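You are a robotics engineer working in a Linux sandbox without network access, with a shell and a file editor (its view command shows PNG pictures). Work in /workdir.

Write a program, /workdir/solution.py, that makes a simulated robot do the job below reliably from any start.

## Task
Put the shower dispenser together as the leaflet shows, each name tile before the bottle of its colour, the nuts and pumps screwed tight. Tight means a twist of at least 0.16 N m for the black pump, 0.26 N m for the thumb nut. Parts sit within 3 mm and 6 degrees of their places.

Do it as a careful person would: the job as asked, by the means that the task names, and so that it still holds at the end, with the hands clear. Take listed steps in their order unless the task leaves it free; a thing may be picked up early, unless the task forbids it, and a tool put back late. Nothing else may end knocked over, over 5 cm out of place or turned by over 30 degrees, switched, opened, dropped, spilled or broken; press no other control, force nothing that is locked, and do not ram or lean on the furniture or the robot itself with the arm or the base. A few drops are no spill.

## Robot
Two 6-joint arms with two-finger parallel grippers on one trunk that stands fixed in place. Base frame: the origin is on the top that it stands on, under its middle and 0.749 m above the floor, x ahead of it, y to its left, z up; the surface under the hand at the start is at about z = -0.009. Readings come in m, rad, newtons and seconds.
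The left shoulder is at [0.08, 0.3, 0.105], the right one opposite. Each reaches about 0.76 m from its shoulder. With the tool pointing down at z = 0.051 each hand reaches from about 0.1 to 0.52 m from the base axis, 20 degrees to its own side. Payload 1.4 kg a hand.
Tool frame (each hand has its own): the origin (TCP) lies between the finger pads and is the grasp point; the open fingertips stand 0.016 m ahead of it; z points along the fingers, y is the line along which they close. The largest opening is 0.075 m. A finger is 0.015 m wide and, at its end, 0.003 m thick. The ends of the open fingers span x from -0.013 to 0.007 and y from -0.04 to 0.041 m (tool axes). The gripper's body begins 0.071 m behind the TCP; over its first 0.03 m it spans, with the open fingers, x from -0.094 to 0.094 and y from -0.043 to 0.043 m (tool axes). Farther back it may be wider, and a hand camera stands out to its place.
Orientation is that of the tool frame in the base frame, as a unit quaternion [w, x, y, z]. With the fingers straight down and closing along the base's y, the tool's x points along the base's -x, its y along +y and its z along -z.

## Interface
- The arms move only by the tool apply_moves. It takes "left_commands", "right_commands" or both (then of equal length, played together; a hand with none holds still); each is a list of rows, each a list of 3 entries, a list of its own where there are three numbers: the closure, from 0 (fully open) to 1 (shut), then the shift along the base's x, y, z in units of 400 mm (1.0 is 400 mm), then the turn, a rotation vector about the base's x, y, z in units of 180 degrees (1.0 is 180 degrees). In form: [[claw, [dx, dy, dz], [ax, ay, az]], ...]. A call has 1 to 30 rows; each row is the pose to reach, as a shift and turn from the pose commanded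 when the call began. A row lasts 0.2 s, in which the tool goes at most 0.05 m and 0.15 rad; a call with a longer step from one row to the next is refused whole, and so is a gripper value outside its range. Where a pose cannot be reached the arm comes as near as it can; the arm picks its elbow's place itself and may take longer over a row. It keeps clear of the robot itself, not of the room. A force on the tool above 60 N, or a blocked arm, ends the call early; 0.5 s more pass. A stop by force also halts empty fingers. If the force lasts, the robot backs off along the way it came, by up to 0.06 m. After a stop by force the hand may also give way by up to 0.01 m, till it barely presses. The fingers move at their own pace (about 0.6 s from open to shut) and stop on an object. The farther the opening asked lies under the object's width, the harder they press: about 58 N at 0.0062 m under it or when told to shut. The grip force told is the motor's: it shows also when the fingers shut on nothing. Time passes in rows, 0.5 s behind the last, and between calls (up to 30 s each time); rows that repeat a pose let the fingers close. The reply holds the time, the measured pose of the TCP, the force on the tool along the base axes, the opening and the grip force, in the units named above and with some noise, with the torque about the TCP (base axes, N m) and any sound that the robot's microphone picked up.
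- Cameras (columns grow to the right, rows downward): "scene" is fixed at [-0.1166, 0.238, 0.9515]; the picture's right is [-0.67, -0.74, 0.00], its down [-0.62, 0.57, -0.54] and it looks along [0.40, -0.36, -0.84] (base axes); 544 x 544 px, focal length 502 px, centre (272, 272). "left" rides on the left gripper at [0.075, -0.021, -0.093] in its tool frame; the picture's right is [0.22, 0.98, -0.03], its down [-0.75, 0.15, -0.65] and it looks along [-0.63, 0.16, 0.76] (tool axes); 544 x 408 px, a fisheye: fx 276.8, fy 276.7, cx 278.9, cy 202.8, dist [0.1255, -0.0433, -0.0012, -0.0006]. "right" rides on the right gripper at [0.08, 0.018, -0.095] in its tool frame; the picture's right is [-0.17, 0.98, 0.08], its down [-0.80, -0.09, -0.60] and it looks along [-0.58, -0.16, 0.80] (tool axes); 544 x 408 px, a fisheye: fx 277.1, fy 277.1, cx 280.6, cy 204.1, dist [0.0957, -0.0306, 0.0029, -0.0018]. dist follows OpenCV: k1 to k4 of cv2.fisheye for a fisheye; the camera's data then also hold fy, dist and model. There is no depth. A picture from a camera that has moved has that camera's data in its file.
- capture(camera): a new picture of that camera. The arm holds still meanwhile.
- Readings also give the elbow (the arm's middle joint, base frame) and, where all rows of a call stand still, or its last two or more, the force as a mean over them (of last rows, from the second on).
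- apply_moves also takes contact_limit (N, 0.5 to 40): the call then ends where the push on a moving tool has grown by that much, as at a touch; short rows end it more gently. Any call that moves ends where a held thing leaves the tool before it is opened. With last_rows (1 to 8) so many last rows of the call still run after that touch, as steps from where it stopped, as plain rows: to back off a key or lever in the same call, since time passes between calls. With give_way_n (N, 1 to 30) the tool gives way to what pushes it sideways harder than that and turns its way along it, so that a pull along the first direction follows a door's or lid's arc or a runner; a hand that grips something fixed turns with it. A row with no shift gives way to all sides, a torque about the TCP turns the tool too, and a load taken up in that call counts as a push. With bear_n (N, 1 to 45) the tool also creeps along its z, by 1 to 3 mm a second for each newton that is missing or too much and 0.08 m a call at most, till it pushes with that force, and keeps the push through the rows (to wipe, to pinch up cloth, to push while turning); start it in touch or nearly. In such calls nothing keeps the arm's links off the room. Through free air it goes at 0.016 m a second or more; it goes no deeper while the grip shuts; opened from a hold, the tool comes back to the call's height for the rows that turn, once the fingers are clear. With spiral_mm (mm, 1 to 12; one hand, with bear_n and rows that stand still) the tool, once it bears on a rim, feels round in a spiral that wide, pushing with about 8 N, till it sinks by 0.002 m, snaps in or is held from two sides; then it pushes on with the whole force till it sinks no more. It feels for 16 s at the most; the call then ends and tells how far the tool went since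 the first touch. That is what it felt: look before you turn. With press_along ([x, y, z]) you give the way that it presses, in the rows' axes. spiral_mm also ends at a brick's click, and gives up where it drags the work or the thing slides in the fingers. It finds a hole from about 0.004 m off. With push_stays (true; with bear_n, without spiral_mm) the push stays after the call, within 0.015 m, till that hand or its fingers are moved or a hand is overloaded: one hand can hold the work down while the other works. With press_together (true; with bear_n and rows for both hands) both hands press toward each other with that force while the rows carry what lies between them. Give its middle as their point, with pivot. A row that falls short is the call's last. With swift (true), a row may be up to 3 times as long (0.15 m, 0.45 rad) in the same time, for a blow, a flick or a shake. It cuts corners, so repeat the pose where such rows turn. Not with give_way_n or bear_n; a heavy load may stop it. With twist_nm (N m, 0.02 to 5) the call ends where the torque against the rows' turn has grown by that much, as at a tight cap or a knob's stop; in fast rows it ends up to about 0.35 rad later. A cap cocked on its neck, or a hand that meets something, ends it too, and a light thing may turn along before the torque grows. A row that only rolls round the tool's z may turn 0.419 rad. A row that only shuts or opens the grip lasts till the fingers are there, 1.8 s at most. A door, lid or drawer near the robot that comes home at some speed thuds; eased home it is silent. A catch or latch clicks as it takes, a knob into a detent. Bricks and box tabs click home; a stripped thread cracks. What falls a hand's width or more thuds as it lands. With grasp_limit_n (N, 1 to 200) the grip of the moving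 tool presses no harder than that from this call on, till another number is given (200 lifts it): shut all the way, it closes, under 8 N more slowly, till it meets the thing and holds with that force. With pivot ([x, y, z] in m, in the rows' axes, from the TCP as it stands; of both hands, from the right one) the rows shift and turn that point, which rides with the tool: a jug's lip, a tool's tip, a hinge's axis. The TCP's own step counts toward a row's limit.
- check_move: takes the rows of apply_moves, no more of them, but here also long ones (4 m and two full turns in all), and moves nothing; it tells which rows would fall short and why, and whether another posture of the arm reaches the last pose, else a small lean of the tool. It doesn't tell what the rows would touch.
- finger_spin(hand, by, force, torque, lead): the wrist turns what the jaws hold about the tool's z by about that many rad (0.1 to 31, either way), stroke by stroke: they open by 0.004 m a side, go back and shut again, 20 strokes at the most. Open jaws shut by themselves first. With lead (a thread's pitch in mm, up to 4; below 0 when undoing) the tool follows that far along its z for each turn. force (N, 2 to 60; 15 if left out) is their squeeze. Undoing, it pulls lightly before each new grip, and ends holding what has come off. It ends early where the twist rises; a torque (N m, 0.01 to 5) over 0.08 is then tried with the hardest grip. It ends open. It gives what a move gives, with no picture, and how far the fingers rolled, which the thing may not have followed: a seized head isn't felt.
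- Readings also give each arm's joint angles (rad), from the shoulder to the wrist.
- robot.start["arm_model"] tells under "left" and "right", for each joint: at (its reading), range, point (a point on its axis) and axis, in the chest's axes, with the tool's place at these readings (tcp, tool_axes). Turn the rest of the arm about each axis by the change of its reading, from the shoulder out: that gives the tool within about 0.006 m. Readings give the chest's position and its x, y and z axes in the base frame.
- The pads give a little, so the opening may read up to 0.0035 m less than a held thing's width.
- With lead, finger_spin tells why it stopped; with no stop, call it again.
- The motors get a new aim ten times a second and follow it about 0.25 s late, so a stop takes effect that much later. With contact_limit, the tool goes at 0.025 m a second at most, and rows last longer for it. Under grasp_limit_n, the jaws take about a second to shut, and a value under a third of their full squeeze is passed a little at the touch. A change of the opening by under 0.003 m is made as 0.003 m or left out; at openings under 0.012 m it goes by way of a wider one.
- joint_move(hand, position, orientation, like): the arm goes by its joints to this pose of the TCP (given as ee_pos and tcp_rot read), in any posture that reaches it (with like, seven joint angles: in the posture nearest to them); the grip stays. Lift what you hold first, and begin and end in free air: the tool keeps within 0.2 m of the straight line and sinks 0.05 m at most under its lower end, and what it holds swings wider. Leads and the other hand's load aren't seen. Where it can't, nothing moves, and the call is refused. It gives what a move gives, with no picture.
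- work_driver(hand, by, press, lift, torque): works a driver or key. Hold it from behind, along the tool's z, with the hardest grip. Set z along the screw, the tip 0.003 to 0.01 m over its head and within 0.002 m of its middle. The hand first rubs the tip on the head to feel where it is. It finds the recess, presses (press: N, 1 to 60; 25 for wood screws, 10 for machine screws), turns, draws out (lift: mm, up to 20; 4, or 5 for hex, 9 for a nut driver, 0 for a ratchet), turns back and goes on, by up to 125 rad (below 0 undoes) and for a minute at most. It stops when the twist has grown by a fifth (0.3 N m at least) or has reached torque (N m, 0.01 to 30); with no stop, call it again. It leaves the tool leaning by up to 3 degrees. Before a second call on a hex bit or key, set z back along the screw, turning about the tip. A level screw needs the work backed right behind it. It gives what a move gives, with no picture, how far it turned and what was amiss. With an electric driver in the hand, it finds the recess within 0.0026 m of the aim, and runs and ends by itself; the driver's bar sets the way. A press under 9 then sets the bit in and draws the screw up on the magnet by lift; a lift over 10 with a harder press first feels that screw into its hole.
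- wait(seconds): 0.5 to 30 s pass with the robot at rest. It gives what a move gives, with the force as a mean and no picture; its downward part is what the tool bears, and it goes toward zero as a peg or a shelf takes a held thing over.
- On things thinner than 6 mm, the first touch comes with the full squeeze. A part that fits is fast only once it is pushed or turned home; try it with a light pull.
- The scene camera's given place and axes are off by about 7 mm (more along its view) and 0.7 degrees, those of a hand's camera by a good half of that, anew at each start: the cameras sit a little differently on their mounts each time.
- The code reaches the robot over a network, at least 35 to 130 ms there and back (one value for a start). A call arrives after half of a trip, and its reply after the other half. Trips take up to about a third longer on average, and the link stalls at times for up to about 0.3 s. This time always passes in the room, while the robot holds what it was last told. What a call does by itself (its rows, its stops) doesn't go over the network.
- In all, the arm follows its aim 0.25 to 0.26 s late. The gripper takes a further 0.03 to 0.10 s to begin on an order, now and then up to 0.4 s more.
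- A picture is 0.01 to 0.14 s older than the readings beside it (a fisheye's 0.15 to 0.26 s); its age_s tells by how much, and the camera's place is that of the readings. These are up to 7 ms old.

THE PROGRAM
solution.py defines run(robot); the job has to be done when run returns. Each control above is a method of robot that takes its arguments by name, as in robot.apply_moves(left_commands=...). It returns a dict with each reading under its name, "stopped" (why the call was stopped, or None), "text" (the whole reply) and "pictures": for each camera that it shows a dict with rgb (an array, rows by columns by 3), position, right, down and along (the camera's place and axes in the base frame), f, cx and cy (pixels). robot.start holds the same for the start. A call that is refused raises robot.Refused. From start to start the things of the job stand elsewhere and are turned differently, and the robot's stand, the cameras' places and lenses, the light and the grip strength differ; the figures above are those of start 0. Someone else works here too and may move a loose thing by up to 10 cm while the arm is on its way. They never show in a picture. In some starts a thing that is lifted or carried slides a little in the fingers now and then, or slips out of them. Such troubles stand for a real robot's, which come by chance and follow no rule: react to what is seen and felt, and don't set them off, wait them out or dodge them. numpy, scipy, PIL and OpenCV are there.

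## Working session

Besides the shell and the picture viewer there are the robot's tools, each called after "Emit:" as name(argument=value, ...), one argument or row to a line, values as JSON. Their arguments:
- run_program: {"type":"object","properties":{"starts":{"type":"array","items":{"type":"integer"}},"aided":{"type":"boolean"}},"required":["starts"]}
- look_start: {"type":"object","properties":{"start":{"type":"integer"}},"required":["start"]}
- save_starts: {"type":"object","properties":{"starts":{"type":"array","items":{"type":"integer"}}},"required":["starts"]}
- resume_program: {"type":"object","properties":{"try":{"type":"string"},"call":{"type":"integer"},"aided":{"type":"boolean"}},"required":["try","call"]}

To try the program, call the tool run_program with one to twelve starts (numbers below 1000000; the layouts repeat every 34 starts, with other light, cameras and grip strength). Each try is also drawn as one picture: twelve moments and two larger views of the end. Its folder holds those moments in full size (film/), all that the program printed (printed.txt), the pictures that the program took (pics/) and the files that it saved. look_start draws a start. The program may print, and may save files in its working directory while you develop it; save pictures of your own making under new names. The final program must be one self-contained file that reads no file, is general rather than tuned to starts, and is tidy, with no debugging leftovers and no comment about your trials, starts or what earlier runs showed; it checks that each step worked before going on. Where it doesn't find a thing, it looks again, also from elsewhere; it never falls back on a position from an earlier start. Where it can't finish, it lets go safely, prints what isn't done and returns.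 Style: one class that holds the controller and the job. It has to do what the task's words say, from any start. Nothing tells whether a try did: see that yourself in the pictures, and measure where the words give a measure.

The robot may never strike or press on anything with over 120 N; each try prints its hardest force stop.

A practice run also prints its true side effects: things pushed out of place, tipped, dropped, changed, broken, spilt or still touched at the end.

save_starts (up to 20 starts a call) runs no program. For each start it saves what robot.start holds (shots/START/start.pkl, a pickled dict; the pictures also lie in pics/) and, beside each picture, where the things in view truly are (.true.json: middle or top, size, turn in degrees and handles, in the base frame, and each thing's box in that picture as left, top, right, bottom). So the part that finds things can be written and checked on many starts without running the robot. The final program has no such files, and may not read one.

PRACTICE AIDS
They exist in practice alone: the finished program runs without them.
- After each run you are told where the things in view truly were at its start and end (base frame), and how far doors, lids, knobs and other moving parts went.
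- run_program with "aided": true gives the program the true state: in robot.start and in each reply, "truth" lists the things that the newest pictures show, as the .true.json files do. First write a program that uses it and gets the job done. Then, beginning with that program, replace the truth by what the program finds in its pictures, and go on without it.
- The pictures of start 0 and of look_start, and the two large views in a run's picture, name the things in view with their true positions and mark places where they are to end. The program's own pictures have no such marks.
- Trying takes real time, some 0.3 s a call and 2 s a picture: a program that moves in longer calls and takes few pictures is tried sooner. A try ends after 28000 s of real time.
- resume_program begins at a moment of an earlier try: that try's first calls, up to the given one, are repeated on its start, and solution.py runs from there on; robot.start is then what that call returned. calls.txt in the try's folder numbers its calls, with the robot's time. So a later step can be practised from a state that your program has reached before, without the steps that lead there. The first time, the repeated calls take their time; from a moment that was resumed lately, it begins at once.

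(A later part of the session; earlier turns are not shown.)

```bash
cd /workdir && cat src/50_motion.py src/55_paths.py src/60_seeing.py
```

```text
# ---------------------------------------------------------------- the job

# The push with which a part is rubbed into its seat, and how much more twist is given than is asked for.
RUB_FORCE, TWIST_MARGIN = 2.5, 1.25
PARKED = np.array([0, -0.65, 1.7, 1.35, 0, 0])
# Postures (shoulder to roll) that keep the hand high and near its base, and the swings to look from.
SURVEY = (((-0.1, 1.3, 1.45, -0.8, 1.9), (-1.4, -0.7, 0, 0.7, 1.4)), ((-0.5, 1.9, 1.45, -1.2, 1.7), (1.2, 0, -1.2)),
          ((-0.3, 1.45, 1.45, 0, 0), (-0.8, 0, 0.8)), ((-0.5, 1.9, 1.45, 1.2, -1.7), (1.2, 0, -1.2)),
          ((-0.1, 1.3, 1.45, 0.8, -1.9), (-1.4, -0.7, 0, 0.7, 1.4)))


class DispenserAssembly:
    """Controls both arms and does the job. A step that doesn't work raises RuntimeError."""

    def __init__(self, robot):
        self.robot = robot
        self.random = np.random.default_rng(0)
        self.arms = [make_arm(robot.start, "left", 1), make_arm(robot.start, "right", -1)]
        self.things = []
        self.stand = self.table = self.order = self.reply = self.move = None
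        self.scale = 1.0
        self.read(robot.start)

    # ------------------------------------------------------------ moving

    def read(self, reply):
        """Take in the readings and work out where the hands truly are."""
        self.reply = reply
        for arm in self.arms:
            reading = read_joints(reply, arm.name, arm.side)
            arm.heading = np.clip(arm.heading + (reading[0] - arm.reading[0]) / TRIM_MEAN[10], -1, 1)
            arm.reading = reading
            arm.q = reading + self.error(arm, reading)
            arm.tool = tool_pose(arm.base, arm.q)
            arm.opening = reply[arm.name + "_gripper_width"]
            if arm.part:
                arm.part.pose = arm.tool @ invert(arm.grasp)

    def error(self, arm, q):
        return error_terms(q, arm.heading) @ arm.trim[JOINT_TRIMS]

    def sag(self, arm, q):
        """How far the joints give under the part that the hand holds."""
        weight = GRIPS[arm.part.kind].weight if arm.part else 0.0
        return -weight * jacobian(arm.base, q, tool_pose(arm.base, q)[:3, 3])[2] / STIFFNESS

    def send(self, arm, aims, **options):
        """Command these true joint angles, one row for each; says whether a limit on the twist ended the move."""
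        if not (self.room(arm, np.array(aims)) > -0.1).all():
            raise RuntimeError("a pose is out of reach")
        commands = np.clip([q - self.error(arm, q) - self.sag(arm, q) for q in aims], JOINT_LOW, JOINT_HIGH)
        commands = subdivide([arm.command, *commands], 0.048)
        for first in range(0, len(commands), 30):
            origin, batch = tool_pose(arm.stated_base, arm.command), commands[first:first + 30]
            steps = [gap(origin, pose) for pose in tool_pose(arm.stated_base, batch)]
            rows = [[arm.closure, (step[:3] / 0.4).tolist(), (step[3:] / np.pi).tolist()] for step in steps]
            self.read(self.robot.apply_moves(**{arm.name + "_commands": rows}, **options))
            arm.command = arm.reading if self.reply["stopped"] else batch[-1]
            if "torque" in (self.reply["stopped"] or ""):
                return True
            if self.reply["stopped"]:
                raise RuntimeError(self.reply["stopped"])
        return False

    def follow(self, arm, aims):
        """Move through these joint angles, each joint's command leading by its friction."""
        lead = 0.8 * DEAD_BAND * np.tanh(np.diff([arm.q, *aims], axis=0) * len(aims) / 0.004)
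        self.send(arm, [*(aims + lead), aims[-1] + lead[-1], aims[-1]])

    def glide(self, arm, goal, step=0.008):
        """Move the tool in a straight line, by step (m) in each row."""
        self.follow(arm, joint_angles(arm.base, between(arm.tool, goal, step)))

    def settle(self, arm, goal, tolerance=0.001, point=0 * Z, lever=0.03):
        """Coax a few joints at a time through their friction until this point of the tool is where it should be.

        Turns count as at the given lever; what the shoulder alone can make good counts little.
        """
        gain, goal = np.full((2, 6), 1.35), goal @ shift(*point)
        effect = jacobian(arm.base, arm.q, goal[:3, 3])
        weights = np.diag([1, 1, 0.25, 0.02, 0.02, lever])
        weights[:2, 2] = -effect[:2, 1] / effect[2, 1]
        choices = weights @ effect * JOINT_SETS[:, None]
        for _ in range(12):
            miss = weights @ gap(arm.tool @ shift(*point), goal)
            if length(miss) < tolerance:
                return
            steps = np.linalg.pinv(choices) @ miss * JOINT_SETS
            left = np.c_[dot(choices, steps[:, None]) - miss, 0.0015 * length(choices)]
            step, start = steps[length(left).argmin()], arm.q
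            step = step / max(1, length(step) / 0.08)
            way = (step > 0).astype(int), range(6)
            self.send(arm, [start + 1.4 * step + np.sign(step) * gain[way] * DEAD_BAND, start + step])
            done = (arm.q - start) * step / (step ** 2 + 1e-12)
            gain[way] += (0.15 * (done < 0.4) - 0.12 * (done > 1.4)) * (step != 0)

    def dip(self, arm, depth):
        """Lower or raise the hand by the shoulder alone, which keeps its aim."""
        angle = -depth / jacobian(arm.base, arm.q, arm.tool[:3, 3])[2, 1]
        self.follow(arm, arm.q + np.outer(np.linspace(0, angle, 5)[1:], np.eye(6)[1]))

    def open_to(self, arm, opening, force=200):
        arm.closure = float(np.clip(1 - opening / FULL_OPENING, 0, 1))
        for _ in range(4):
            self.send(arm, [arm.q] * 2, grasp_limit_n=force)
            if abs(arm.opening - opening) < 0.003 or self.reply[arm.name + "_finger_force"] > min(0.8 * force, 25):
                return
    # ------------------------------------------------------------ keeping clear

    def other(self, arm):
        return self.arms[arm is self.arms[0]]

    def besides(self, *excepted):
        return [thing for thing in self.things if not any(thing is other for other in excepted)]

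    def room(self, arm, q):
        """How far the joints are from their limits; negative where they can't take these angles."""
        points, axes, _ = linkage(shift(), q)
        outreach = dot(points[..., 4, :], np.cross(axes[..., 1, :], Z))
        q = q - arm.trim[:6]
        room = np.minimum(q - JOINT_LOW, JOINT_HIGH - q).min(-1) - 0.03
        return np.where(outreach > 0.06, room, -1.0)

    def balls(self, arm, q, opening=None):
        """Balls that fill the hand (as it is, or empty with this opening) and the arm, for each row of joint angles."""
        points, axes, tool = linkage(arm.base, q)
        local = hand_balls(arm.side, opening or arm.opening)
        if arm.part and not opening:
            edges = arm.part.shape.edges[::7]
            local = np.r_[local, np.c_[apply(invert(arm.grasp), edges[:, :3]), edges[:, 12]]]
        return carry(tool, local), link_balls(points, axes)

    def clearances(self, arm, q, things, opening=None):
        """For each row of joint angles, the distances (up to 0.04) to each thing, to both arms and to the table."""
        hand, links = self.balls(arm, q, opening)
        balls = np.concatenate([hand, links[:, 1:]], 1)
        columns = [clearance(balls, thing) for thing in things]
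        other = self.other(arm)
        others = np.concatenate(self.balls(other, other.q[None]), 1)[:, np.r_[0, -18:0]]
        for first, second in ((hand[:, ::-3], links[:, :3]), (balls[:, np.r_[0:-18:4, -18:0]], others)):
            spacing = length(first[:, :, None, :3] - second[:, None, :, :3])
            columns.append((spacing - first[:, :, None, 3] - second[:, None, :, 3]).min((1, 2)))
        columns.append((balls[..., 2] - balls[..., 3]).min(1))
        return np.minimum(np.stack(columns, 1), 0.04)

    def route(self, arm, goal):
        """A clear joint path to the goal: the shortest in a random road map, whose roads are tested as needed."""
        if not self.room(arm, goal) > -0.03:
            raise RuntimeError("a pose is out of reach")
        ends, things = np.array([arm.q, goal]), self.besides(arm.part)
        tightest = self.clearances(arm, ends, things) - 0.002
        least_room = min(0, self.room(arm, ends).min()) - 0.001

        def clear(q):
            away = length(tool_pose(arm.base, q)[:, None, :3, 3] - tool_pose(arm.base, ends)[:, :3, 3])
            margin = np.minimum((tightest + 0.12 * away[..., None]).min(1), 0.02)
            return (self.clearances(arm, q, things) > margin).all(1) & (self.room(arm, q) > least_room)

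        for count in (0, 150, 400, 900):
            nodes = self.random.dirichlet([0.4] * 3, count) @ [*ends, PARKED]
            nodes += self.random.normal(size=(count, 6)) * self.random.uniform(0.03, 0.2 + count / 1500, (count, 1))
            nodes = np.r_[ends, nodes[clear(nodes)]]
            roads = length((nodes[:, None] - nodes) * [1, 1, 0.8, 0.6, 0.5, 0.3]) + 0.05
            path = shortest_way(roads ** (1 + count / 1000), lambda pair: clear(subdivide(nodes[pair], 0.008)).all())
            if path:
                return nodes[path]
        raise RuntimeError("there is no clear way for the %s arm" % arm.name)

    def travel(self, arm, goal):
        """Go to these joint angles by a clear way, slowly where it is tight."""
        if not self.other(arm).part and goal is not PARKED:
            self.park(self.other(arm))
        path, aims = self.route(arm, goal), []
        for leg in zip(path, path[1:]):
            steps = subdivide(leg, 0.004)
            free = self.clearances(arm, steps, self.besides(arm.part)).min(1)
            rows = np.cumsum(0.004 / np.clip(1.1 * np.minimum(free, 0.008 * np.arange(len(free), 0, -1)), 0.008, 1))
            aims.extend(steps[np.flatnonzero(np.diff(np.floor(rows), append=-1))])
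        self.follow(arm, np.array(aims))

    def park(self, arm):
        if np.abs(arm.q - PARKED).max() > 0.1:
            self.travel(arm, PARKED)
    # ------------------------------------------------------------ seeing

    def look(self, arm):
        """A picture from the hand's camera, with the camera's true pose."""
        view = make_view(self.robot.capture(camera=arm.name)["pictures"][arm.name])
        view.arm, view.opening, view.reading, view.pose = arm, arm.opening, arm.reading, arm.tool @ arm.camera
        view.terms = error_terms(arm.reading, arm.heading)
        view.free = free_mask(view)
        return view

    def viewpoint(self, arm, point, distance, dislike, blockers):
        """Cost and joint angles of a good place to see the point from; dislike rates the directions from it."""
        around, tilt, far, roll, up, aside = self.random.uniform(
            (-np.pi, 0.1, 0.85, -np.pi, -0.45, -0.4), (np.pi, 1.3, 1.6, np.pi, -0.15, 0.4), (2500, 6)).T
        cameras = (shift(*point) @ turn("z", around) @ turn("y", tilt + np.pi) @ shift(z=-far * distance)
                   @ turn("z", roll) @ turn("x", up) @ turn("y", aside))
        q = joint_angles(arm.base, cameras @ invert(arm.camera))
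        cost = far + dislike(unit(cameras[:, :3, 3] - point)) + 0.1 * length(q - arm.q)
        for thing in blockers:
            cost += 2 * hidden_by(thing.shape, thing.pose, point, cameras[:, :3, 3], 0.003)
        fit = np.flatnonzero(self.room(arm, q) > 0)
        fit = fit[self.clearances(arm, q[fit], self.things).min(1) > 0.03]
        return min(((cost[n], arm, q[n]) for n in fit), key=lambda option: option[0], default=(np.inf, arm, None))

    def look_at(self, point, distance, count, excepted=None, arms=None):
        """Pictures of the point from different sides."""
        views = []

        def dislike(ways):
            return (np.arccos(ways[:, 2]) - 0.5) ** 2 + sum(
                np.maximum(0.7 - length(ways - unit(view.pose[:3, 3] - point)), 0) for view in views)

        for _ in range(count):
            options = [self.viewpoint(arm, point, distance, dislike, self.besides(excepted))
                       for arm in arms or self.arms]
            _, arm, q = min(options, key=lambda option: option[0] + 0.4 * (length(option[1].q - PARKED) < 0.2))
            if q is not None:
                self.travel(arm, q)
                views.append(self.look(arm))
        return views

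    def survey(self, views):
        """Add pictures of the table from high up, from all postures that the walls allow and that are new."""
        for arm in self.arms:
            for q in (np.r_[swing, posture] for posture, swings in SURVEY for swing in swings):
                options = q - np.outer(np.arange(0, 0.6, 0.1), [arm.side, 0, 0, 0, 0, 0])
                for q in options[self.clearances(arm, options, self.things).min(1) > 0.025][:1]:
                    if all(view.arm is not arm or length(view.reading - q) > 0.3 for view in views):
                        self.travel(arm, q)
                        views.append(self.look(arm))

    def refit(self, views, thing, reaches=(0.006, 0.004, 0.003)):
        """Correct the pose of a thing that lies loose, and say what share of its outline is there."""
        blockers = self.besides(thing)
        views = best_views(views, thing, blockers)
        spread, rolls = flat(reaches[0], 0.15), thing.kind == "pump" and len(views) > 1
        if len(views) > 1:
            spread = flat(reaches[0], 0.15, 0.003 if thing.kind in ("pump", "bar", "tile") else 0.001,
                          0.12 if rolls else 0.005)
        fit = fit_outline(views, thing.shape, thing.pose, spread, reaches, blockers)
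        if rolls and fit.share > 0.25:
            thing.pose = fit.pose
            fit = fit_outline(views, thing.shape, best_roll(views, thing, blockers), spread, reaches, blockers)
        thing.pose = fit.pose
        return fit.share

    def measure_stand(self, views, stand, reaches):
        """Correct the stand's pose and size, and say what share of its outline is there."""
        blockers = self.besides(stand)
        fit = fit_outline(best_views(views, stand, blockers, 12), stand.shape, stand.pose, flat(0.005, 0.05),
                          reaches, blockers, 0.05)
        stand.pose, stand.shape = fit.pose, make_shape([(stand.shape.solids, stand.shape.edges)], fit.factor)
        return fit.share

    def all_of(self, kind):
        return [thing for thing in self.things if thing.kind == kind]

    def missing(self, kind):
        return STOCK[kind][0] - len(self.all_of(kind))

    def adopt(self, views, kind, poses):
        """Add things of this kind near those of the poses that the views bear out."""
        guesses = [make_thing(kind, pose, self.scale) for pose in poses]
        shares = [self.refit(views, guess) for guess in guesses]
        for share, guess in sorted(zip(shares, guesses), key=lambda pair: -pair[0]):
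            core = np.r_[corners_of(guess)[0].mean(0), 0][None, None]
            taken = any(clearance(core, thing)[0] < 0.008 * (thing.kind == kind) for thing in self.things)
            if share > STOCK[kind][1] and self.missing(kind) and not taken:
                guess.redness = redness_of(best_views(views, guess, self.things), guess, self.things)
                self.things.append(guess)

    def search(self, views, kind, ways=1):
        """Look through the views for what is missing of this kind, lying in its usual way or in more ways."""
        if kind == "tile":
            self.adopt(views, kind, [holder.pose @ self.scaled(x, 0, 0.006)
                                     for holder in self.all_of("tile holder") for x in PLACES])
        if self.missing(kind):
            shape, area = make_thing(kind, None, self.scale).shape, bare_area(self.table, self.things)
            self.adopt(views, kind, [pose for rest in rests_of(kind, self.scale)[:ways] for pose in likely_poses(
                views, shape, rest, (0, 2 * np.pi), area, self.things, 8 * self.missing(kind))])

    def scaled(self, x, y, z):
        return shift(x * self.scale, y * self.scale, z * self.scale)

    def find_stand(self, views):
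        """Find the stand, and round it the table and the room that the arms may use."""
        self.things = robot_fixtures(self.arms)
        area = bare_area(None, self.things)
        guesses = [make_thing("stand", pose, scale) for scale in (0.95, 1.05) for pose in likely_poses(
            views, make_thing("stand", None, scale).shape, shift(), FACING, area, self.things, 2)]
        shares = [self.measure_stand(views, guess, (0.012, 0.006, 0.004, 0.003)) for guess in guesses]
        if max(shares) < STOCK["stand"][1]:
            raise RuntimeError("the stand is not to be seen")
        self.stand, self.table = guesses[np.argmax(shares)], make_thing("table", None)
        area = np.hypot(MAP_X[:, None] - self.stand.pose[0, 3], MAP_Y - self.stand.pose[1, 3]) < 0.1
        self.table.pose = likely_poses(views, self.table.shape, shift(), FACING, area, self.things, 1)[0]
        self.things += [self.stand, make_thing("walls", self.table.pose)]

    def recalibrate(self, views):
        calibrate(self.arms, views, (8, 3))
        self.read(self.reply)
        self.measure_stand(views, self.stand, (0.008, 0.004, 0.002, 0.002))
        self.scale = self.stand.shape.radius / make_thing("stand", None).shape.radius

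    def take_stock(self):
        """Calibrate the arms, read the leaflet and find all things."""
        sides = [box((0, side * 1.59, 0), (2, 2, 2), 9) for side in (1, -1)]
        self.things, views = robot_fixtures(self.arms) + [make_thing("walls", shift(), pieces=sides)], []
        for arm in self.arms:
            path = np.array([arm.q, arm.q, arm.q, PARKED])
            path[1:3, 1:4] = (0, 1.3, 1.45), PARKED[1:4]
            self.follow(arm, subdivide(path, 0.04))
            self.open_to(arm, 0.013)
        self.survey(views)
        calibrate(self.arms, views, (32, 10))
        self.read(self.reply)
        self.find_stand(views)
        self.survey(views)
        self.recalibrate(views)
        fit = fit_leaflet(views, self.table, self.things)
        leaflet = make_thing("leaflet", fit.pose, fit.factor)
        self.order = colour_order(best_views(views, leaflet, self.things), leaflet, self.things)
        self.things.append(leaflet)
        for kind in STOCK:
            self.search(views, kind, 1 + (kind == "pump holder"))
        self.things += [make_thing("bar rest", shift(*bar.pose[:2, 3]) @ turn("z", yaw_of(bar.pose)), self.scale)
                        for bar in self.all_of("bar")]
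        for arm in self.arms[::-1]:
            for swing, reach in ((0.3, 0.3), (-0.2, 0.42), (-0.8, 0.42), (-0.9, 0.25)):
                spot = arm.base @ turn("z", swing * arm.side) @ shift(reach, 0, -0.1)
                views += self.look_at(spot[:3, 3], 0.2, 2, arms=[arm])
        self.recalibrate(views)
        for thing in self.besides(self.stand):
            if thing.kind in STOCK:
                thing.shape = make_thing(thing.kind, None, self.scale).shape
                self.refit(views, thing, (0.008, 0.004, 0.003))
        for kind in STOCK:
            self.search(views, kind, 2)

    def loose(self, kind):
        return [thing for thing in self.all_of(kind) if thing.seat is None]

    def fitted(self, *kinds):
        return [thing for thing in self.things if thing.kind in kinds and thing.seat is not None]

    def inspect(self, kind):
        """Look closely at the loose parts of this kind whose poses are in doubt, and forget those that aren't there."""
        for part in self.loose(kind):
            if not part.inspected:
                views = self.look_at(centre_of(part), 0.14 + part.shape.radius, 3, part)
                part.inspected = self.refit(views, part, (0.008, 0.004, 0.002)) > 0.9 * STOCK[kind][1]
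                if not part.inspected:
                    self.things = self.besides(part)

    def locate(self, kind):
        """Make sure where the parts of this kind are; look for missing ones from above, then from lower down."""
        self.inspect(kind)
        views = []
        for stage in range(4):
            if not self.missing(kind) or (self.loose(kind) and kind in THREADS):
                return
            for arm in self.arms:
                self.park(arm)
                self.open_to(arm, 0.013)
            self.survey(views)
            spots = [centre_of(thing) for thing in self.all_of("pump holder") + [self.stand]] * (stage == 1)
            spots += list(self.random.uniform((0.05, -0.65, 0), (0.6, 0.65, 0), (8 * (stage > 1), 3)))
            for spot in spots:
                views += self.look_at(spot * [1, 1, 0] + 0.02 * Z, 0.27, 5 if stage == 1 else 2)
            self.search(views, kind, 2)
            self.inspect(kind)
        if self.missing(kind):
            raise RuntimeError("a %s is nowhere to be seen" % kind)

    def blockers(self, views, *excepted):
        """What may hide things from the views; for a single, fresh view the other hand is part of it."""
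        return self.besides(*excepted) + [hand_of(self.other(view.arm)) for view in views[:len(views) == 1]]

    def fit_stand(self, views, pose, reaches):
        """The fit of the stand, together with the bottles and the bar in it, near this pose."""
        parts = self.fitted("bottle", "bar")
        shape = make_shape([moved(self.stand.shape, 0 * Z)] + [moved(part.shape, part.seat[:3, 3]) for part in parts])
        level = shift(*pose[:2, 3]) @ turn("z", yaw_of(pose))
        return fit_outline(views, shape, level, flat(reaches[0] / 3, 2 * reaches[0], 0.001, 0.002), reaches,
                           self.blockers(views, self.stand, *parts))

    def see_stand(self, views, mark=None):
        """The stand's pose as the views show it; shifted so that the mark, a part in it, fits best."""
        fit = self.fit_stand(views, self.stand.pose, (0.006, 0.003, 0.002, 0.001))
        if fit.count > 80 and fit.share < 0.2:
            raise RuntimeError("the stand is not where it was")
        seat = mark.seat if mark else shift()
        mark = mark or self.stand
        return fit_outline(views, mark.shape, fit.pose @ seat, flat(0.0007, 0.003 * (mark is self.stand), 0),
                           (0.002, 0.001), self.blockers(views, mark)).pose @ invert(seat)

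    def set_stand(self, pose):
        self.stand.pose = pose
        for part in self.fitted(*SEATS):
            part.pose = pose @ part.seat

    def relocate_stand(self):
        """Find the stand again, in case that it has been moved."""
        views, reaches = self.look_at(centre_of(self.stand), 0.3, 4, self.stand), (0.02, 0.012, 0.006, 0.003)
        fit = self.fit_stand(views, self.stand.pose, reaches)
        if fit.share < 0.45:
            self.survey(views)
            others = self.besides(self.stand, *self.fitted(*SEATS))
            poses = likely_poses(views, self.stand.shape, shift(), FACING, bare_area(self.table, others), others, 6)
            fit = max(fit, *(self.fit_stand(views, pose, reaches) for pose in poses), key=lambda fit: fit.share)
        self.set_stand(fit.pose)
```

```bash
cd /workdir && cat src/65_planning.py src/70_handling.py src/80_job.py
```

```text
    # ------------------------------------------------------------ planning

    def access(self, arm, part, tools, widths, rise):
        """What it costs to take or leave the part with the tool in these poses; infinite where it can't be done."""
        back, things, cost = GRIPS[part.kind].back, self.besides(part), np.full(tools.shape[:-2], np.inf)
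        for width in np.unique(widths):
            chosen = (widths == width) & (np.abs(tools[..., 2, 1]) < 0.7) & (tools[..., 2, 2] < 0)
            chosen[chosen] = self.room(arm, joint_angles(arm.base, tools[chosen])) > 0
            poses = tools[chosen]
            stages = [poses @ shift(z=-back * n / 2) for n in range(3)] + [shift(z=rise / n) @ poses for n in (1, 2)]
            q = joint_angles(arm.base, np.array(stages))
            room = self.room(arm, q).min(0)
            value = np.where(room > 0.01, 0.05 / room + 8 * poses[:, 2, 1] ** 2, np.inf)
            for angles in q:
                left = np.isfinite(value)
                free = self.clearances(arm, angles[left], things, width + SPARE)
                tightest = np.maximum(free[:, :-1].min(1), 1e-4)
                value[left] += np.where(free.min(1) > 0.0005, 0.003 / tightest, np.inf)
            cost[chosen] = value
        return cost

    def plan_stroke(self, part):
        """The grip from which a seated part can be turned farthest, and how far that is."""
        grips, widths, liking = grips_of(part, self.scale)
        costs = np.array([self.access(arm, part, part.pose @ grips, widths, 0) for arm in self.arms])
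        costs += self.whim(part, costs.shape)
        onward = np.array([np.roll(costs, n, -1) for n in range(costs.shape[-1] // 2 + 1)])
        angles = np.linspace(0, np.pi, len(onward))[1:]
        costs = np.maximum.accumulate(onward)[1:] + liking + 8 / angles[:, None, None, None]
        steps, arm, way, around = np.unravel_index(costs.argmin(), costs.shape)
        return Record(cost=costs.min(), part=part, arm=self.arms[arm], grip=grips[way, around], width=widths[way, 0],
                      angle=angles[steps])

    def free_spots(self, part, lying):
        """Poses on the bare table in which the part, found in the pose lying, may be put down for a while."""
        x, y, yaw = self.random.uniform((0.1, -0.5, 0), (0.5, 0.5, 2 * np.pi), (600, 3)).T
        rests = rests_of(part.kind, self.scale)
        poses = shift(x, y * np.abs(2 * y)) @ turn("z", yaw) @ rests[-1 if part.kind in ("bar", "tile") else 0]
        if part.kind == "pump":
            poses = poses @ turn("z", -np.arctan2(lying[2, 1], lying[2, 0]))
        points = part.shape.edges[::7, :3]
        balls = carry(poses, np.c_[points, np.full(len(points), 0.02)])
        inside = np.abs(apply(invert(self.table.pose), poses[:, :3, 3])[:, :2]) < np.array(TABLE_SIZE) / 2 - 0.1
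        return poses[np.all([clearance(balls, thing) > 0 for thing in self.besides(part)], 0) & inside.all(1)][:90]

    def plan(self, part, seat):
        """The best next move for a part: to its seat, or to a spot from which it can be taken better."""
        grips, widths, liking = grips_of(part, self.scale)
        take, fit = (np.array([self.access(arm, part, pose @ grips, widths, rise) for arm in self.arms])
                     for pose, rise in ((part.pose, LIFT), (self.stand.pose @ seat, rise_of(part, self.scale))))
        leave = np.broadcast_to(fit.min(-1, keepdims=True), fit.shape)[None]
        take, places = take + liking + self.whim(part, take.shape), [None]
        if (take + leave).min() > 6 and np.isfinite(take).any():
            spots = self.free_spots(part, part.pose)
            places.extend(spots)
            useful = (liking < liking.min() + 0.3) | (take.min(0) < take.min() + 2) | (liking.size < 200)
            visit = np.full((len(spots), *take.shape), np.inf)
            for n, arm in enumerate(self.arms):
                visit[:, n, useful] = self.access(arm, part, spots[:, None] @ grips[useful], widths[useful], LIFT)
            for _ in range(2):
                onward = (visit + liking + leave.min(0)).min((1, 2, 3), keepdims=True)
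                leave = np.r_[leave[:1], visit + onward + 2]
        costs = take + leave
        place, arm, way, around = np.unravel_index(costs.argmin(), costs.shape)
        return Record(cost=costs.min(), part=part, arm=self.arms[arm], grip=grips[way, around], width=widths[way, 0],
                      spot=places[place], seat=seat @ grips[way, fit[arm, way].argmin()] @ invert(grips[way, around]))

    def whim(self, part, shape):
        """Random costs for each arm and way, so that what has failed is tried differently."""
        return min(2 * part.failures, 6) * self.random.random(shape[:2] + (1,))
    # ------------------------------------------------------------ handling

    def take(self, move):
        """Grip the part after a last look at it."""
        arm, part, back = move.arm, move.part, shift(z=-GRIPS[move.part.kind].back)
        self.move, part.inspected = move, False
        if np.isinf(move.cost):
            raise RuntimeError("the %s is out of reach" % part.kind)
        self.open_to(arm, move.width + SPARE)
        self.travel(arm, joint_angles(arm.base, part.pose @ move.grip @ back))
        views = [self.look(arm)]
        if part.seat is not None:
            self.set_stand(self.see_stand(views, part))
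        elif self.refit(views, part, (0.008, 0.004, 0.002)) < 0.7 * STOCK[part.kind][1]:
            raise RuntimeError("the %s is not where it was" % part.kind)
        move.origin, goal = part.pose, part.pose @ move.grip
        self.settle(arm, goal @ back, 0.002)
        self.glide(arm, goal)
        self.settle(arm, goal)
        if length(gap(arm.tool, goal)[:3]) > 0.005:
            self.glide(arm, goal @ back)
            raise RuntimeError("something keeps the fingers from the %s" % part.kind)
        slack = gap(invert(move.grip), invert(arm.tool) @ part.pose) * [1, 0, 1, 0, 1, 0]
        arm.part, arm.width, arm.grasp = part, move.width, invert(nudge(invert(move.grip), slack))
        self.open_to(arm, 0)
        self.check_grip(arm)

    def holds(self, arm):
        return -min(0.005, 0.8 * arm.width) < arm.opening - arm.width < 0.003

    def check_grip(self, arm):
        if not self.holds(arm):
            raise RuntimeError("the %s is not in the fingers as it should be" % arm.part.kind)

    def edge_away(self, arm, goal):
        """Glide toward the goal as far as the arm reaches and comes no nearer to anything than it should."""
        q = np.r_[[arm.q], joint_angles(arm.base, between(arm.tool, goal, 0.008))]
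        free = self.clearances(arm, q, self.besides(arm.part))
        fine = (self.room(arm, q) > -0.06) & (free > np.minimum(free[0], 0) - 0.004).all(1)
        if fine[1]:
            self.follow(arm, q[1:][np.logical_and.accumulate(fine[1:])])

    def let_go(self, arm):
        part, arm.part = arm.part, None
        self.open_to(arm, max(arm.width, arm.opening) + SPARE)
        self.edge_away(arm, arm.tool @ shift(z=-GRIPS[part.kind].back))

    def see_held(self, arm, views, tries):
        """Correct the held part's pose in the fingers; with more tries it is found even if it has slid."""
        self.check_grip(arm)
        part, axes, best = arm.part, arm.tool[:3, :3], Record(pose=arm.part.pose, share=-1)
        steps = np.kron(np.eye(2), axes)
        steps[:3, 3:] = np.cross(axes.T, part.pose[:3, 3] - arm.tool[:3, 3]).T
        spread = steps * [0.001, 0.0005, 0.001, 0.01, 0.02, 0.012]
        for n in range(tries):
            slide = spread @ (self.random.normal(0, 3.5, 6) * (self.random.random(6) < 0.4)) * (n > 0)
            fit = fit_outline(views, part.shape, nudge(best.pose, slide), spread, (0.004, 0.002, 0.001),
                              self.besides(part))
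            if fit.share > best.share + 0.04:
                best = fit
        part.pose, arm.grasp = best.pose, invert(best.pose) @ arm.tool
        return best.share

    def put_down(self, arm, spot):
        self.travel(arm, joint_angles(arm.base, shift(z=LIFT) @ spot @ arm.grasp))
        if arm.part.kind != "pump":
            self.see_held(arm, [self.look(arm)], 12)
        self.glide(arm, shift(z=-0.002) @ spot @ arm.grasp, 0.005)
        self.let_go(arm)

    def watch(self, arm):
        """Bring the other hand's camera to where it sees the held part and its seat from the side."""
        _, across, ahead, place = arm.tool[:3].T
        _, other, q = self.viewpoint(self.other(arm), place - 0.07 * Z, 0.23,
                                     lambda ways: -4 * np.abs(ways @ across) - ways @ ahead, [hand_of(arm)])
        if q is not None:
            self.open_to(other, 0.013)
            self.travel(other, q)

    def sight(self, arm, seat, tries=1):
        """Look at the held part and the stand together. A pump takes both cameras."""
        mark, views = None, [self.look(arm)]
        if arm.part.kind == "pump":
            mark = min(self.fitted("bottle"), key=lambda bottle: abs(bottle.seat[0, 3] - seat[0, 3]))
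            views.append(self.look(self.other(arm)))
        self.set_stand(self.see_stand(views[:1], mark))
        for view in views[1:]:
            view.pose = self.stand.pose @ invert(self.see_stand([view], mark)) @ view.pose
        self.see_held(arm, views, tries)

    def height_over(self, arm, seat):
        return (invert(self.stand.pose @ seat) @ arm.part.pose)[2, 3]

    def hover(self, arm, seat, height, tolerance):
        """Hold the part where a dip by this height brings it to the seat."""
        goal, tip = self.stand.pose @ seat @ arm.grasp, apply(invert(arm.grasp), arm.part.shape.low * Z)[0]
        q = joint_angles(arm.base, goal)
        if not self.room(arm, q) > -0.04:
            raise RuntimeError("the seat is out of reach with this grip")
        q[1] += height / jacobian(arm.base, q, goal[:3, 3])[2, 1]
        self.settle(arm, tool_pose(arm.base, q), tolerance, tip, GRIPS[arm.part.kind].lever)

    def rub(self, arm, radius):
        """Slide the held part once round a circle while pressing it down lightly."""
        angles = np.linspace(0, 2 * np.pi, 13) + self.random.uniform(0, 2 * np.pi)
        aims = joint_angles(arm.base, shift(radius * np.cos(angles), radius * np.sin(angles)) @ arm.tool)
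        aims = np.array([*aims, arm.q, arm.q])
        lead = 0.8 * DEAD_BAND * np.tanh(np.diff([arm.q, *aims], axis=0) / 0.0007)
        self.send(arm, aims + lead - RUB_FORCE * jacobian(arm.base, arm.q, arm.part.pose[:3, 3])[2] / STIFFNESS)

    def sink(self, arm, seat, height, widest):
        """Rub the part in growing circles until it is under this height over its seat, and say whether it is."""
        for radius in np.arange(0.003, widest + 1e-4, 0.00075):
            if self.height_over(arm, seat) > height:
                self.rub(arm, radius)
        return self.height_over(arm, seat) <= height

    def lower(self, arm, seat, height):
        """Lower the part bit by bit to this height over its seat, as long as it follows."""
        before = np.inf
        while height + 0.001 < self.height_over(arm, seat) < before - 0.002:
            before = self.height_over(arm, seat)
            self.glide(arm, self.stand.pose @ seat @ shift(z=max(before - 0.016, height)) @ arm.grasp, 0.005)

    def insert(self, arm, seat, doubt):
        """Aim the part by sight and work it down into its seat; says whether it got there."""
        if arm.part.kind == "pump":
            self.watch(arm)
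        self.sight(arm, seat, 20)
        for n, (mouth, play, widest) in enumerate(GRIPS[arm.part.kind].mouths):
            mouth *= self.scale
            aim = seat @ shift(*self.random.normal(size=2) * doubt * play, mouth)
            if n:
                self.park(self.other(arm))
                self.lower(arm, seat, mouth + 0.005)
                if self.height_over(arm, seat) > mouth + 0.015:
                    return False
            else:
                self.hover(arm, aim, 0.006, 0.001)
                self.sight(arm, seat)
            if self.height_over(arm, seat) > mouth:
                self.hover(arm, aim, 0.004, play / 2 + 0.001 * n)
                self.dip(arm, self.height_over(arm, seat) - mouth + 0.008)
            if not self.sink(arm, seat, max(mouth - 0.004, mouth / 2), widest):
                return False
        self.lower(arm, seat, -0.003)
        return self.sink(arm, seat, 0.0045, 0.005)

    def withdraw(self, arm, seat):
        """Raise the held part out of its seat."""
        depth = rise_of(arm.part, self.scale) - self.height_over(arm, seat)
        if depth > 0 and length(gap(self.stand.pose @ seat, arm.part.pose)[:2]) < 0.03:
            self.edge_away(arm, shift(z=depth + 0.002) @ arm.tool)

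    def fit(self, arm, seat):
        """Carry the held part to its seat, put it in and see that it is there."""
        part, rise = arm.part, shift(z=rise_of(arm.part, self.scale))
        self.travel(arm, joint_angles(arm.base, rise @ self.stand.pose @ seat @ arm.grasp))
        for doubt in (0, 0.3, 0.6, 0.8):
            if self.insert(arm, seat, doubt):
                self.let_go(arm)
                part.seat = seat
                return self.confirm(part)
            self.withdraw(arm, seat)
        raise RuntimeError("the %s does not go in" % part.kind)

    def confirm(self, part):
        """Check that the part sits in its seat; if it doesn't, it counts as loose again."""
        views = []
        for _ in range(2):
            views += self.look_at(apply(part.pose, part.shape.high * Z)[0], 0.13 + part.shape.radius, 2, part)
            self.set_stand(self.see_stand(views))
            fit = fit_outline(views, part.shape, part.pose, flat(0.002, 0.03, 0.003, 0.02), (0.008, 0.004, 0.002),
                              self.besides(part))
            miss = gap(part.pose, fit.pose)
            if fit.share > 0.7 * STOCK[part.kind][1] and length(miss[:3]) < 0.004 and length(miss[3:5]) < 6 * DEG:
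                return
        part.pose, part.seat = fit.pose, None
        raise RuntimeError("the %s does not sit in its place" % part.kind)

    def stroke(self, move):
        """Grip the seated part, turn it clockwise and let go; says whether the twist that it needs was reached."""
        arm, part, thread = move.arm, move.part, THREADS[move.part.kind]
        self.take(move)
        start, axis = arm.tool, shift(*part.pose[:3, 3])
        angles = np.linspace(0, move.angle, int(move.angle / 0.11) + 2)
        aims = joint_angles(arm.base, axis @ turn("z", -angles) @ invert(axis) @ start)
        aims = aims[np.logical_and.accumulate(self.room(arm, aims) > -0.03)]
        if len(aims) < 2:
            raise RuntimeError("the wrist can't turn the %s from here" % part.kind)
        lead = 0.8 * DEAD_BAND * np.tanh(np.diff(aims, axis=0) / 0.0033)
        resisted = self.send(arm, aims[1:] + lead, twist_nm=TWIST_MARGIN * thread.torque)
        turned = (0.5 - yaw_of(arm.tool @ invert(start))) % (2 * np.pi) - 0.5
        shares = np.minimum([part.turned, part.turned + turned], 2 * np.pi * thread.turns) / (2 * np.pi * thread.turns)
        part.seat = part.seat @ self.scaled(0, 0, thread.travel * (shares[0] - shares[1]))
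        part.seat = part.seat @ turn("z", -turned * (part.kind == "pump"))
        part.turned += turned
        self.let_go(arm)
        self.set_stand(self.stand.pose)
        return resisted

    def screw(self, part):
        """Turn the seated part until it has run down its thread and has twice resisted with the twist asked for."""
        run_down, resisted = 2 * np.pi * THREADS[part.kind].turns, 0
        move = self.plan_stroke(part)
        for _ in range(60):
            resisted = (resisted + 1) * self.stroke(move)
            if resisted > 1 or part.turned > run_down + 4 * np.pi * (part.failures + 1):
                break
            if part.kind == "pump":
                move = self.plan_stroke(part)
        self.confirm(part)
        part.tight = resisted > 1 and (part.turned > 0.75 * run_down or part.failures > 2)
        if not part.tight:
            raise RuntimeError("the %s does not come tight as it should" % part.kind)
    # ------------------------------------------------------------ the steps

    def choices(self, kind):
        """The loose parts of this kind, each with the seat that it would go to next."""
        seats = [self.scaled(*place) for place in SEATS[kind]]
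        if kind in ("bottle", "tile"):
            by_colour = sorted(self.all_of(kind), key=lambda part: part.redness)
            return [(part, seats[place]) for part, place in zip(by_colour, self.order) if part.seat is None]
        empty = [seat for seat in seats if all(abs(part.seat[0, 3] - seat[0, 3]) > 0.01 for part in self.fitted(kind))]
        return [(part, seat) for part in self.loose(kind) for seat in empty[:1 if len(empty) > 2 else 2]]

    def left_to_do(self, kind):
        return len(SEATS[kind]) - sum(part.tight for part in self.fitted(kind))

    def advance(self, kind):
        """Do the next thing for the parts of this kind."""
        for part in self.fitted(kind):
            if not part.tight:
                return self.screw(part)
        self.locate(kind)
        for arm in self.arms:
            self.park(arm)
        move = min((self.plan(part, seat) for part, seat in self.choices(kind)), key=lambda move: move.cost)
        self.take(move)
        self.glide(move.arm, shift(z=LIFT) @ move.arm.tool)
        if move.spot is None:
            return self.fit(move.arm, move.seat)
        return self.put_down(move.arm, move.spot)

    def free_hands(self):
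        """Put down what a hand still carries, or let go of what it grips."""
        for arm in self.arms:
            part = arm.part
            if not part:
                continue
            lifted = length(gap(self.move.origin, part.pose)[:3]) > 0.008
            if part.seat is None and lifted and self.holds(arm):
                self.withdraw(arm, self.move.seat)
                spots = np.r_[[self.move.origin], self.free_spots(part, self.move.origin)]
                costs = self.access(arm, part, spots @ arm.grasp, arm.width, LIFT) + self.random.random(len(spots))
                self.put_down(arm, spots[np.argmin(np.r_[99, costs[1:]])])
            else:
                self.let_go(arm)
                if part.seat is None and lifted:
                    self.things = self.besides(part)

    def complete(self, kind):
        """Fit all parts of this kind, taking up the work anew after each mishap."""
        mishaps, upset = 0, False
        for _ in range(40):
            if not self.left_to_do(kind):
                return
            try:
                if upset:
                    self.free_hands()
                    self.relocate_stand()
                upset, self.move = False, None
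                self.advance(kind)
            except (RuntimeError, self.robot.Refused) as mishap:
                print("Mishap:", mishap)
                mishaps, upset = mishaps + (1 if self.move else 4), True
                if self.move:
                    self.move.part.failures += 1
                if mishaps > 11:
                    break
        raise RuntimeError("giving up on the %ss" % kind)

    def run(self):
        """Do the job, leave the hands clear and say what isn't done."""
        steps = [self.take_stock] + [functools.partial(self.complete, kind) for kind in SEATS]
        for stage in (steps, [self.free_hands], *([functools.partial(self.park, arm)] for arm in self.arms)):
            try:
                for step in stage:
                    step()
            except (RuntimeError, self.robot.Refused) as reason:
                print("Stopped:", reason)
        undone = ["%d x %s" % (self.left_to_do(kind), kind) for kind in SEATS if self.left_to_do(kind)]
        print("Not done: " + ", ".join(undone) if undone else "The dispenser is assembled.")


def run(robot):
    DispenserAssembly(robot).run()
```

```bash
cd /workdir && cat dev/harness.py dev/ed.py lg.sh build.py m.py; ls dev runs | head -120; df -h /workdir | tail -1
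```

```text
from core import *
import traceback
class Rec:
    """robot proxy: counts calls, logs them to log.txt, keeps truth"""
    def __init__(s,r,n=0): s.r=r;s.start=r.start;s.Refused=r.Refused;s.n=n;s.T={};s.f=open('log.txt','a',buffering=1);s.note(r.start);s.clock=0
    def note(s,o):
        for t in o.get('truth') or []:
            for k in list(s.T):
                if k[0]==t['name'] and (t['name'] not in('black pump','thumb nut') or length(np.array(k[1])-t['centre'])<.02):
                    if length(np.array(k[1])-t['centre'])>.004 and any(w in k[0] for w in('holder','rest','leaflet','stand')): s.log('   MOVED',k[0],k[1],t['centre'],'call',s.n)
                    del s.T[k]
        for t in o.get('truth') or []: s.T[t['name'],tuple(t['centre'])]=t
        if 'truth' in o: s.now=o['truth']
    def log(s,*a): print(*a,file=s.f)
    def __getattr__(s,k):
        def f(**kw):
            if os.path.exists('/workdir/STOP'): raise SystemExit
            s.n+=1;o=getattr(s.r,k)(**kw);s.note(o);s.clock=o.get('clock',s.clock)
            x=[l for l in o.get('text','').split('\n') if l and not l.startswith(('left_','right_','clock','chest','left joints','right joints'))]
            x=[l for l in x if k!='capture' and not (l.startswith('Ran ') and len(l)<22) and 'joints allow' not in l and 'torque grew' not in l]
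            if x: s.log('   #%d'%s.n,k,' | '.join(x)[:400])
            F=max(length(np.array(o.get(a+'_contact_force',[0.]))) for a in('left','right'))
            if F>14: s.log('   FORCE %.0f call %d'%(F,s.n))
            return o
        return f
def fmt(g): return '[%s | %s]'%(' '.join('%.1f'%x for x in g[:3]*1e3),' '.join('%.1f'%x for x in g[3:]/DEG))
class Job(DispenserAssembly):
    quick=False
    def log(s,*a): s.robot.log('%d t%.0f'%(s.robot.n,s.robot.clock),*a)
    def save(s,tag,extra=None):
        r=s.robot;s.robot=None;s.reply={k:v for k,v in s.reply.items() if k!='pictures'};s.extra=extra
        pickle.dump((s,r.n,r.T),open('ck_%04d_%s.pkl'%(r.n,tag),'wb'));s.robot=r;s.extra=None
    def shot(s,view,things,tag):
        im=gam(cv2.resize(np.ascontiguousarray(view.rgb[...,::-1]),None,fx=1.5,fy=1.5,interpolation=cv2.INTER_CUBIC))
        for th in things:
            t=outline(view,th.shape,th.pose,s.besides(th))
            for p,a in zip(t.pixels,agreement(t)): cv2.circle(im,tuple(np.round((1.5*p+.25)*4).astype(int)),4,(0,int(255*a),int(255*(1-a))),-1,cv2.LINE_AA,2)
        cv2.imwrite('o_%04d_%s.jpg'%(s.robot.n,tag),im)
    def off(s,th):
        T=[t for t in getattr(s.robot,'now',[]) if KEY[th.kind] in t['name']]
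        if not T: return ''
        t=min(T,key=lambda t:length(centre_of(th)[:2]-t['centre'][:2]));return 'true off %.0f tilt %.0f/%.0f'%(1e3*length(centre_of(th)[:2]-t['centre'][:2]),t['tilt'],np.arccos(min(th.pose[2,2],1))/DEG)
    def refit(s,views,thing,*a,**k):
        p=thing.pose;r=super().refit(views,thing,*a,**k)
        if 0<len(views)<4:
            s.log('refit%d'%len(views),thing.kind,'%.2f'%r,fmt(gap(p,thing.pose)),s.off(thing))
            for i,v in enumerate(views):
                if len(views)==1 or r<.5: s.shot(v,[thing],'refit%d'%i)
        return r
    def see_held(s,arm,views,*a):
        p=arm.part.pose;r=super().see_held(arm,views,*a);T=invert(arm.tool);s.log('held %.2f'%r,fmt(gap(T@p,T@arm.part.pose)))
        for v,tag in zip(views,('held','side')): s.shot(v,[t for t in s.things if t is s.stand or t.seat is not None or t is arm.part],tag)
        return r
    def fit_stand(s,views,*a):
        r=super().fit_stand(views,*a);s.log('stand%d %.2f n%d'%(len(views),r.share,r.count),fmt(gap(s.stand.pose,r.pose)),'z %.1f'%(r.pose[2,3]*1e3))
        if r.share<.3 and r.count>60: p=s.stand.pose;s.set_stand(r.pose);s.shot(views[0],[t for t in s.things if t is s.stand or t.seat is not None],'stand');s.set_stand(p)
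        return r
    def settle(s,arm,goal,tolerance=.001,point=0*Z,*a):
        n=s.robot.n;P=shift(*point);g=gap(goal@P,arm.tool@P);super().settle(arm,goal,tolerance,point,*a);s.log('settle',s.robot.n-n,fmt(g),'->',fmt(gap(goal@P,arm.tool@P)))
    def over(s,arm,seat,tag,fresh=True):
        if fresh and s.robot.T: s.look(arm)
        s.log(tag,fmt(gap(seat,invert(s.stand.pose)@arm.part.pose)),s.truth(KEY[arm.part.kind],seat))
    def sight(s,arm,seat,*a):
        super().sight(arm,seat,*a);s.over(arm,seat,'OVER',False)
    def sink(s,arm,seat,*a):
        s.over(arm,seat,'touch');n=s.robot.n;r=super().sink(arm,seat,*a)
        if s.robot.n>n: s.over(arm,seat,'rubbed %d %s'%(s.robot.n-n,r))
        return r
    def insert(s,arm,*a):
        r=super().insert(arm,*a)
        if not r: s.log('RETRY',arm.part.kind)
        return r
    def take(s,m,*a):
        s.log('take' if hasattr(m,'angle') else 'TAKE',m.part.kind,m.arm.name,'cost %.1f lean %.0f w%.0f'%(m.cost,np.arctan2(m.grip[2,0],-m.grip[2,2])/DEG,m.width*1e3),m.part.pose[:3,3],'angle %.0f'%(m.angle/DEG) if hasattr(m,'angle') else 'spot %s'%m.spot[:2,3] if m.spot is not None else '')
        if not hasattr(m,'angle'): s.save('take',m)
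        super().take(m,*a);s.log('width %.1f of %.1f'%(m.arm.opening*1e3,m.width*1e3))
    def stroke(s,m):
        r=super().stroke(m);s.log('stroke',m.part.kind,'%.2f'%(m.part.turned/2/np.pi),'RESISTED'*r,s.truth(KEY[m.part.kind],m.part.seat));return r
    def screw(s,part):
        if s.quick and part.kind=='nut':
            m=s.plan_stroke(part);s.stroke(m);s.stroke(m);part.tight=True;return
        super().screw(part);s.log('TIGHT',part.kind,'%.2f'%(part.turned/2/np.pi))
    def confirm(s,part):
        seat=part.seat
        try: super().confirm(part)
        finally: s.log('SEATED' if part.seat is not None else 'UNSEATED',s.truth(KEY[part.kind],seat),'want foot %.0f'%(1e3*(seat[2,3]+part.shape.low[2])))
    def advance(s,kind):
        try: super().advance(kind)
        except Exception as e: s.log('MISHAP',kind,e,'@',' '.join(f.name for f in traceback.extract_tb(e.__traceback__) if f.filename.endswith('sol.py')));s.save('mishap');raise
    def free_hands(s):
        try: super().free_hands()
        except Exception as e: s.log('MISHAP free',e);s.save('mishap');raise
    def search(s,views,kind,*a):
        n=s.missing(kind);super().search(views,kind,*a)
        if n and (s.missing(kind) or s.stocked): s.log('SEARCH',kind,len(views),'missing',n,'->',s.missing(kind))
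        if n and s.stocked: s.save('search',views)
    stocked=False
    def take_stock(s):
        super().take_stock();s.stocked=True;s.save('stock');s.log('STOCK s=%.3f cpu %.0f'%(s.scale,time.process_time()),s.order,report(s,list(s.robot.T.values())) if s.robot.T else '')
    def run(s):
        try: super().run()
        finally: s.log('END cpu %.0f'%time.process_time(),{k:s.left_to_do(k) for k in SEATS if s.left_to_do(k)});s.save('end')
    def truth(s,name,seat):
        """true pose in the true stand's frame (mm), relative to the seat"""
        T=list(s.robot.T.values());st=[t for t in T if 'stand' in t['name']];N=[t for t in getattr(s.robot,'now',[]) if name in t['name']]
        if not st or not N: return ''
        st=st[0];S=invert(shift(*st['centre'][:2],st['foot_top_z'][0])@turn('z',st['yaw']*DEG)@shift(*seat[:2,3]));P=lambda t:apply(S,np.array([t['centre']]))[0,:2]
        t=min(N,key=lambda t:length(P(t)));return '%s (%.0f %.0f) foot %.0f yaw %.0f tilt %.0f'%(t['name'].replace('name ',''),*P(t)*1e3,1e3*(t['foot_top_z'][0]-st['foot_top_z'][0]),t['yaw']-st['yaw'],t['tilt'])
def load(ck): return pickle.load(open(sorted(glob.glob('/workdir/runs/'+ck))[0],'rb'))
def begin(robot,ck=None):
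    if ck is None: return Job(Rec(robot))
    j,n,T=load(ck);j.robot=Rec(robot,n);j.robot.T=T
    return j
def sub(f,a,b):
    f='/workdir/src/'+f+'.py' if '/' not in f else f
    s=open(f).read();assert s.count(a)==1,(f,a,s.count(a));open(f,'w').write(s.replace(a,b))
def meth(f,name,new):
    """replace a method or function by new text"""
    import re
    f='/workdir/src/'+f+'.py' if '/' not in f else f
    s=open(f).read();m=re.search(r'^( *)def %s\('%name,s,re.M);assert m,name
    e=re.search(r'^ {0,%d}\S'%len(m.group(1)),s[m.end():].split('\n',1)[1],re.M)
    end=len(s) if not e else s.index('\n',m.end())+1+e.start()
    old=s[m.start():end];tail=old[len(old.rstrip('\n')):]
    open(f,'w').write(s[:m.start()]+(new.strip('\n')+tail if new else '')+s[end:])
# lg.sh RUN_startK [from-call] [to-call] [exclude-regex]
awk -v a=${2:-0} -v b=${3:-99999} '{ if ($1+0>0) n=$1+0; if (n>=a && n<=b) print }' /workdir/runs/$1/log.txt | grep -v "${4:-zzzz}" | sed 's/out of reach, approached as far as the arm can//; s/-0\.0\b/0/g; s/\b0\.0\b/0/g' | cut -c1-150
"""python build.py -> dev/sol.py (the final program); `python build.py final` also copies it to solution.py"""
import glob,sys,re
parts=[open(f).read().strip('\n') for f in sorted(glob.glob('/workdir/src/*.py'))]
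s=''
for p in parts: s+=('' if not s else '\n\n' if p.startswith('    ') else '\n\n\n')+p
s+='\n';compile(s,'sol','exec')
open('/workdir/dev/sol.py','w').write(s)
if 'final' in sys.argv: open('/workdir/solution.py','w').write(s)
print(s.count('\n'),'lines; long:',[i+1 for i,l in enumerate(s.split('\n')) if len(l)>120])
import sys,glob,cv2
sys.path.insert(0,'/workdir/dev');from mont import mont
F=[f for a in sys.argv[3:] for f in sorted(glob.glob('/workdir/runs/'+a))]
mont([cv2.imread(f) for f in F],int(sys.argv[1]),'/workdir/v/a.jpg',[f.split('start')[1][:-4] for f in F],float(sys.argv[2]))
dev:
__pycache__
a.txt
b.txt
ba1.py
ba2.py
ba3.py
ba4.py
cam.py
core.py
ed.py
ex.py
exp.py
fing.pkl
g1.py
g2.py
harness.py
kin.py
map.pkl
meas0.py
meas1.py
meas2.py
mont.py
plot.py
prep.py
sol.py
sol_old.py
t_ba5.py
t_ba6.py
t_cal.py
t_det.py
t_det2.py
t_det3.py
t_det4.py
t_fing.py
t_fing2.py
t_h.py
t_leaf.py
t_map.py
t_map2.py
t_nut.py
t_o.py
t_p3.py
t_plan.py
t_plan2.py
t_q.py
t_surv.py
t_surv2.py
t_tube.py

runs:
003_start0
004_start0
005_start16
005_start3
005_start33
006_start3
007_start3
008_start3
009_start3
010_start34
010_start35
010_start36
010_start37
010_start38
010_start39
010_start40
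010_start41
010_start42
010_start43
010_start44
010_start45
011_start0
011_start1
011_start3
012_start0
013_start0
014_start0
015_start1
016_start1
017_start1
018_start1
019_start1
020_start1
021_start1
022_start1
023_start1
024_start1
025_start1
026_start1
027_start1
028_start1
029_start0
029_start1
029_start10
029_start11
029_start12
029_start2
029_start3
029_start4
029_start5
029_start6
029_start8
029_start9
030_start1
030_start11
030_start9
/dev/vda        252G  4.4G   77G   6% /
```

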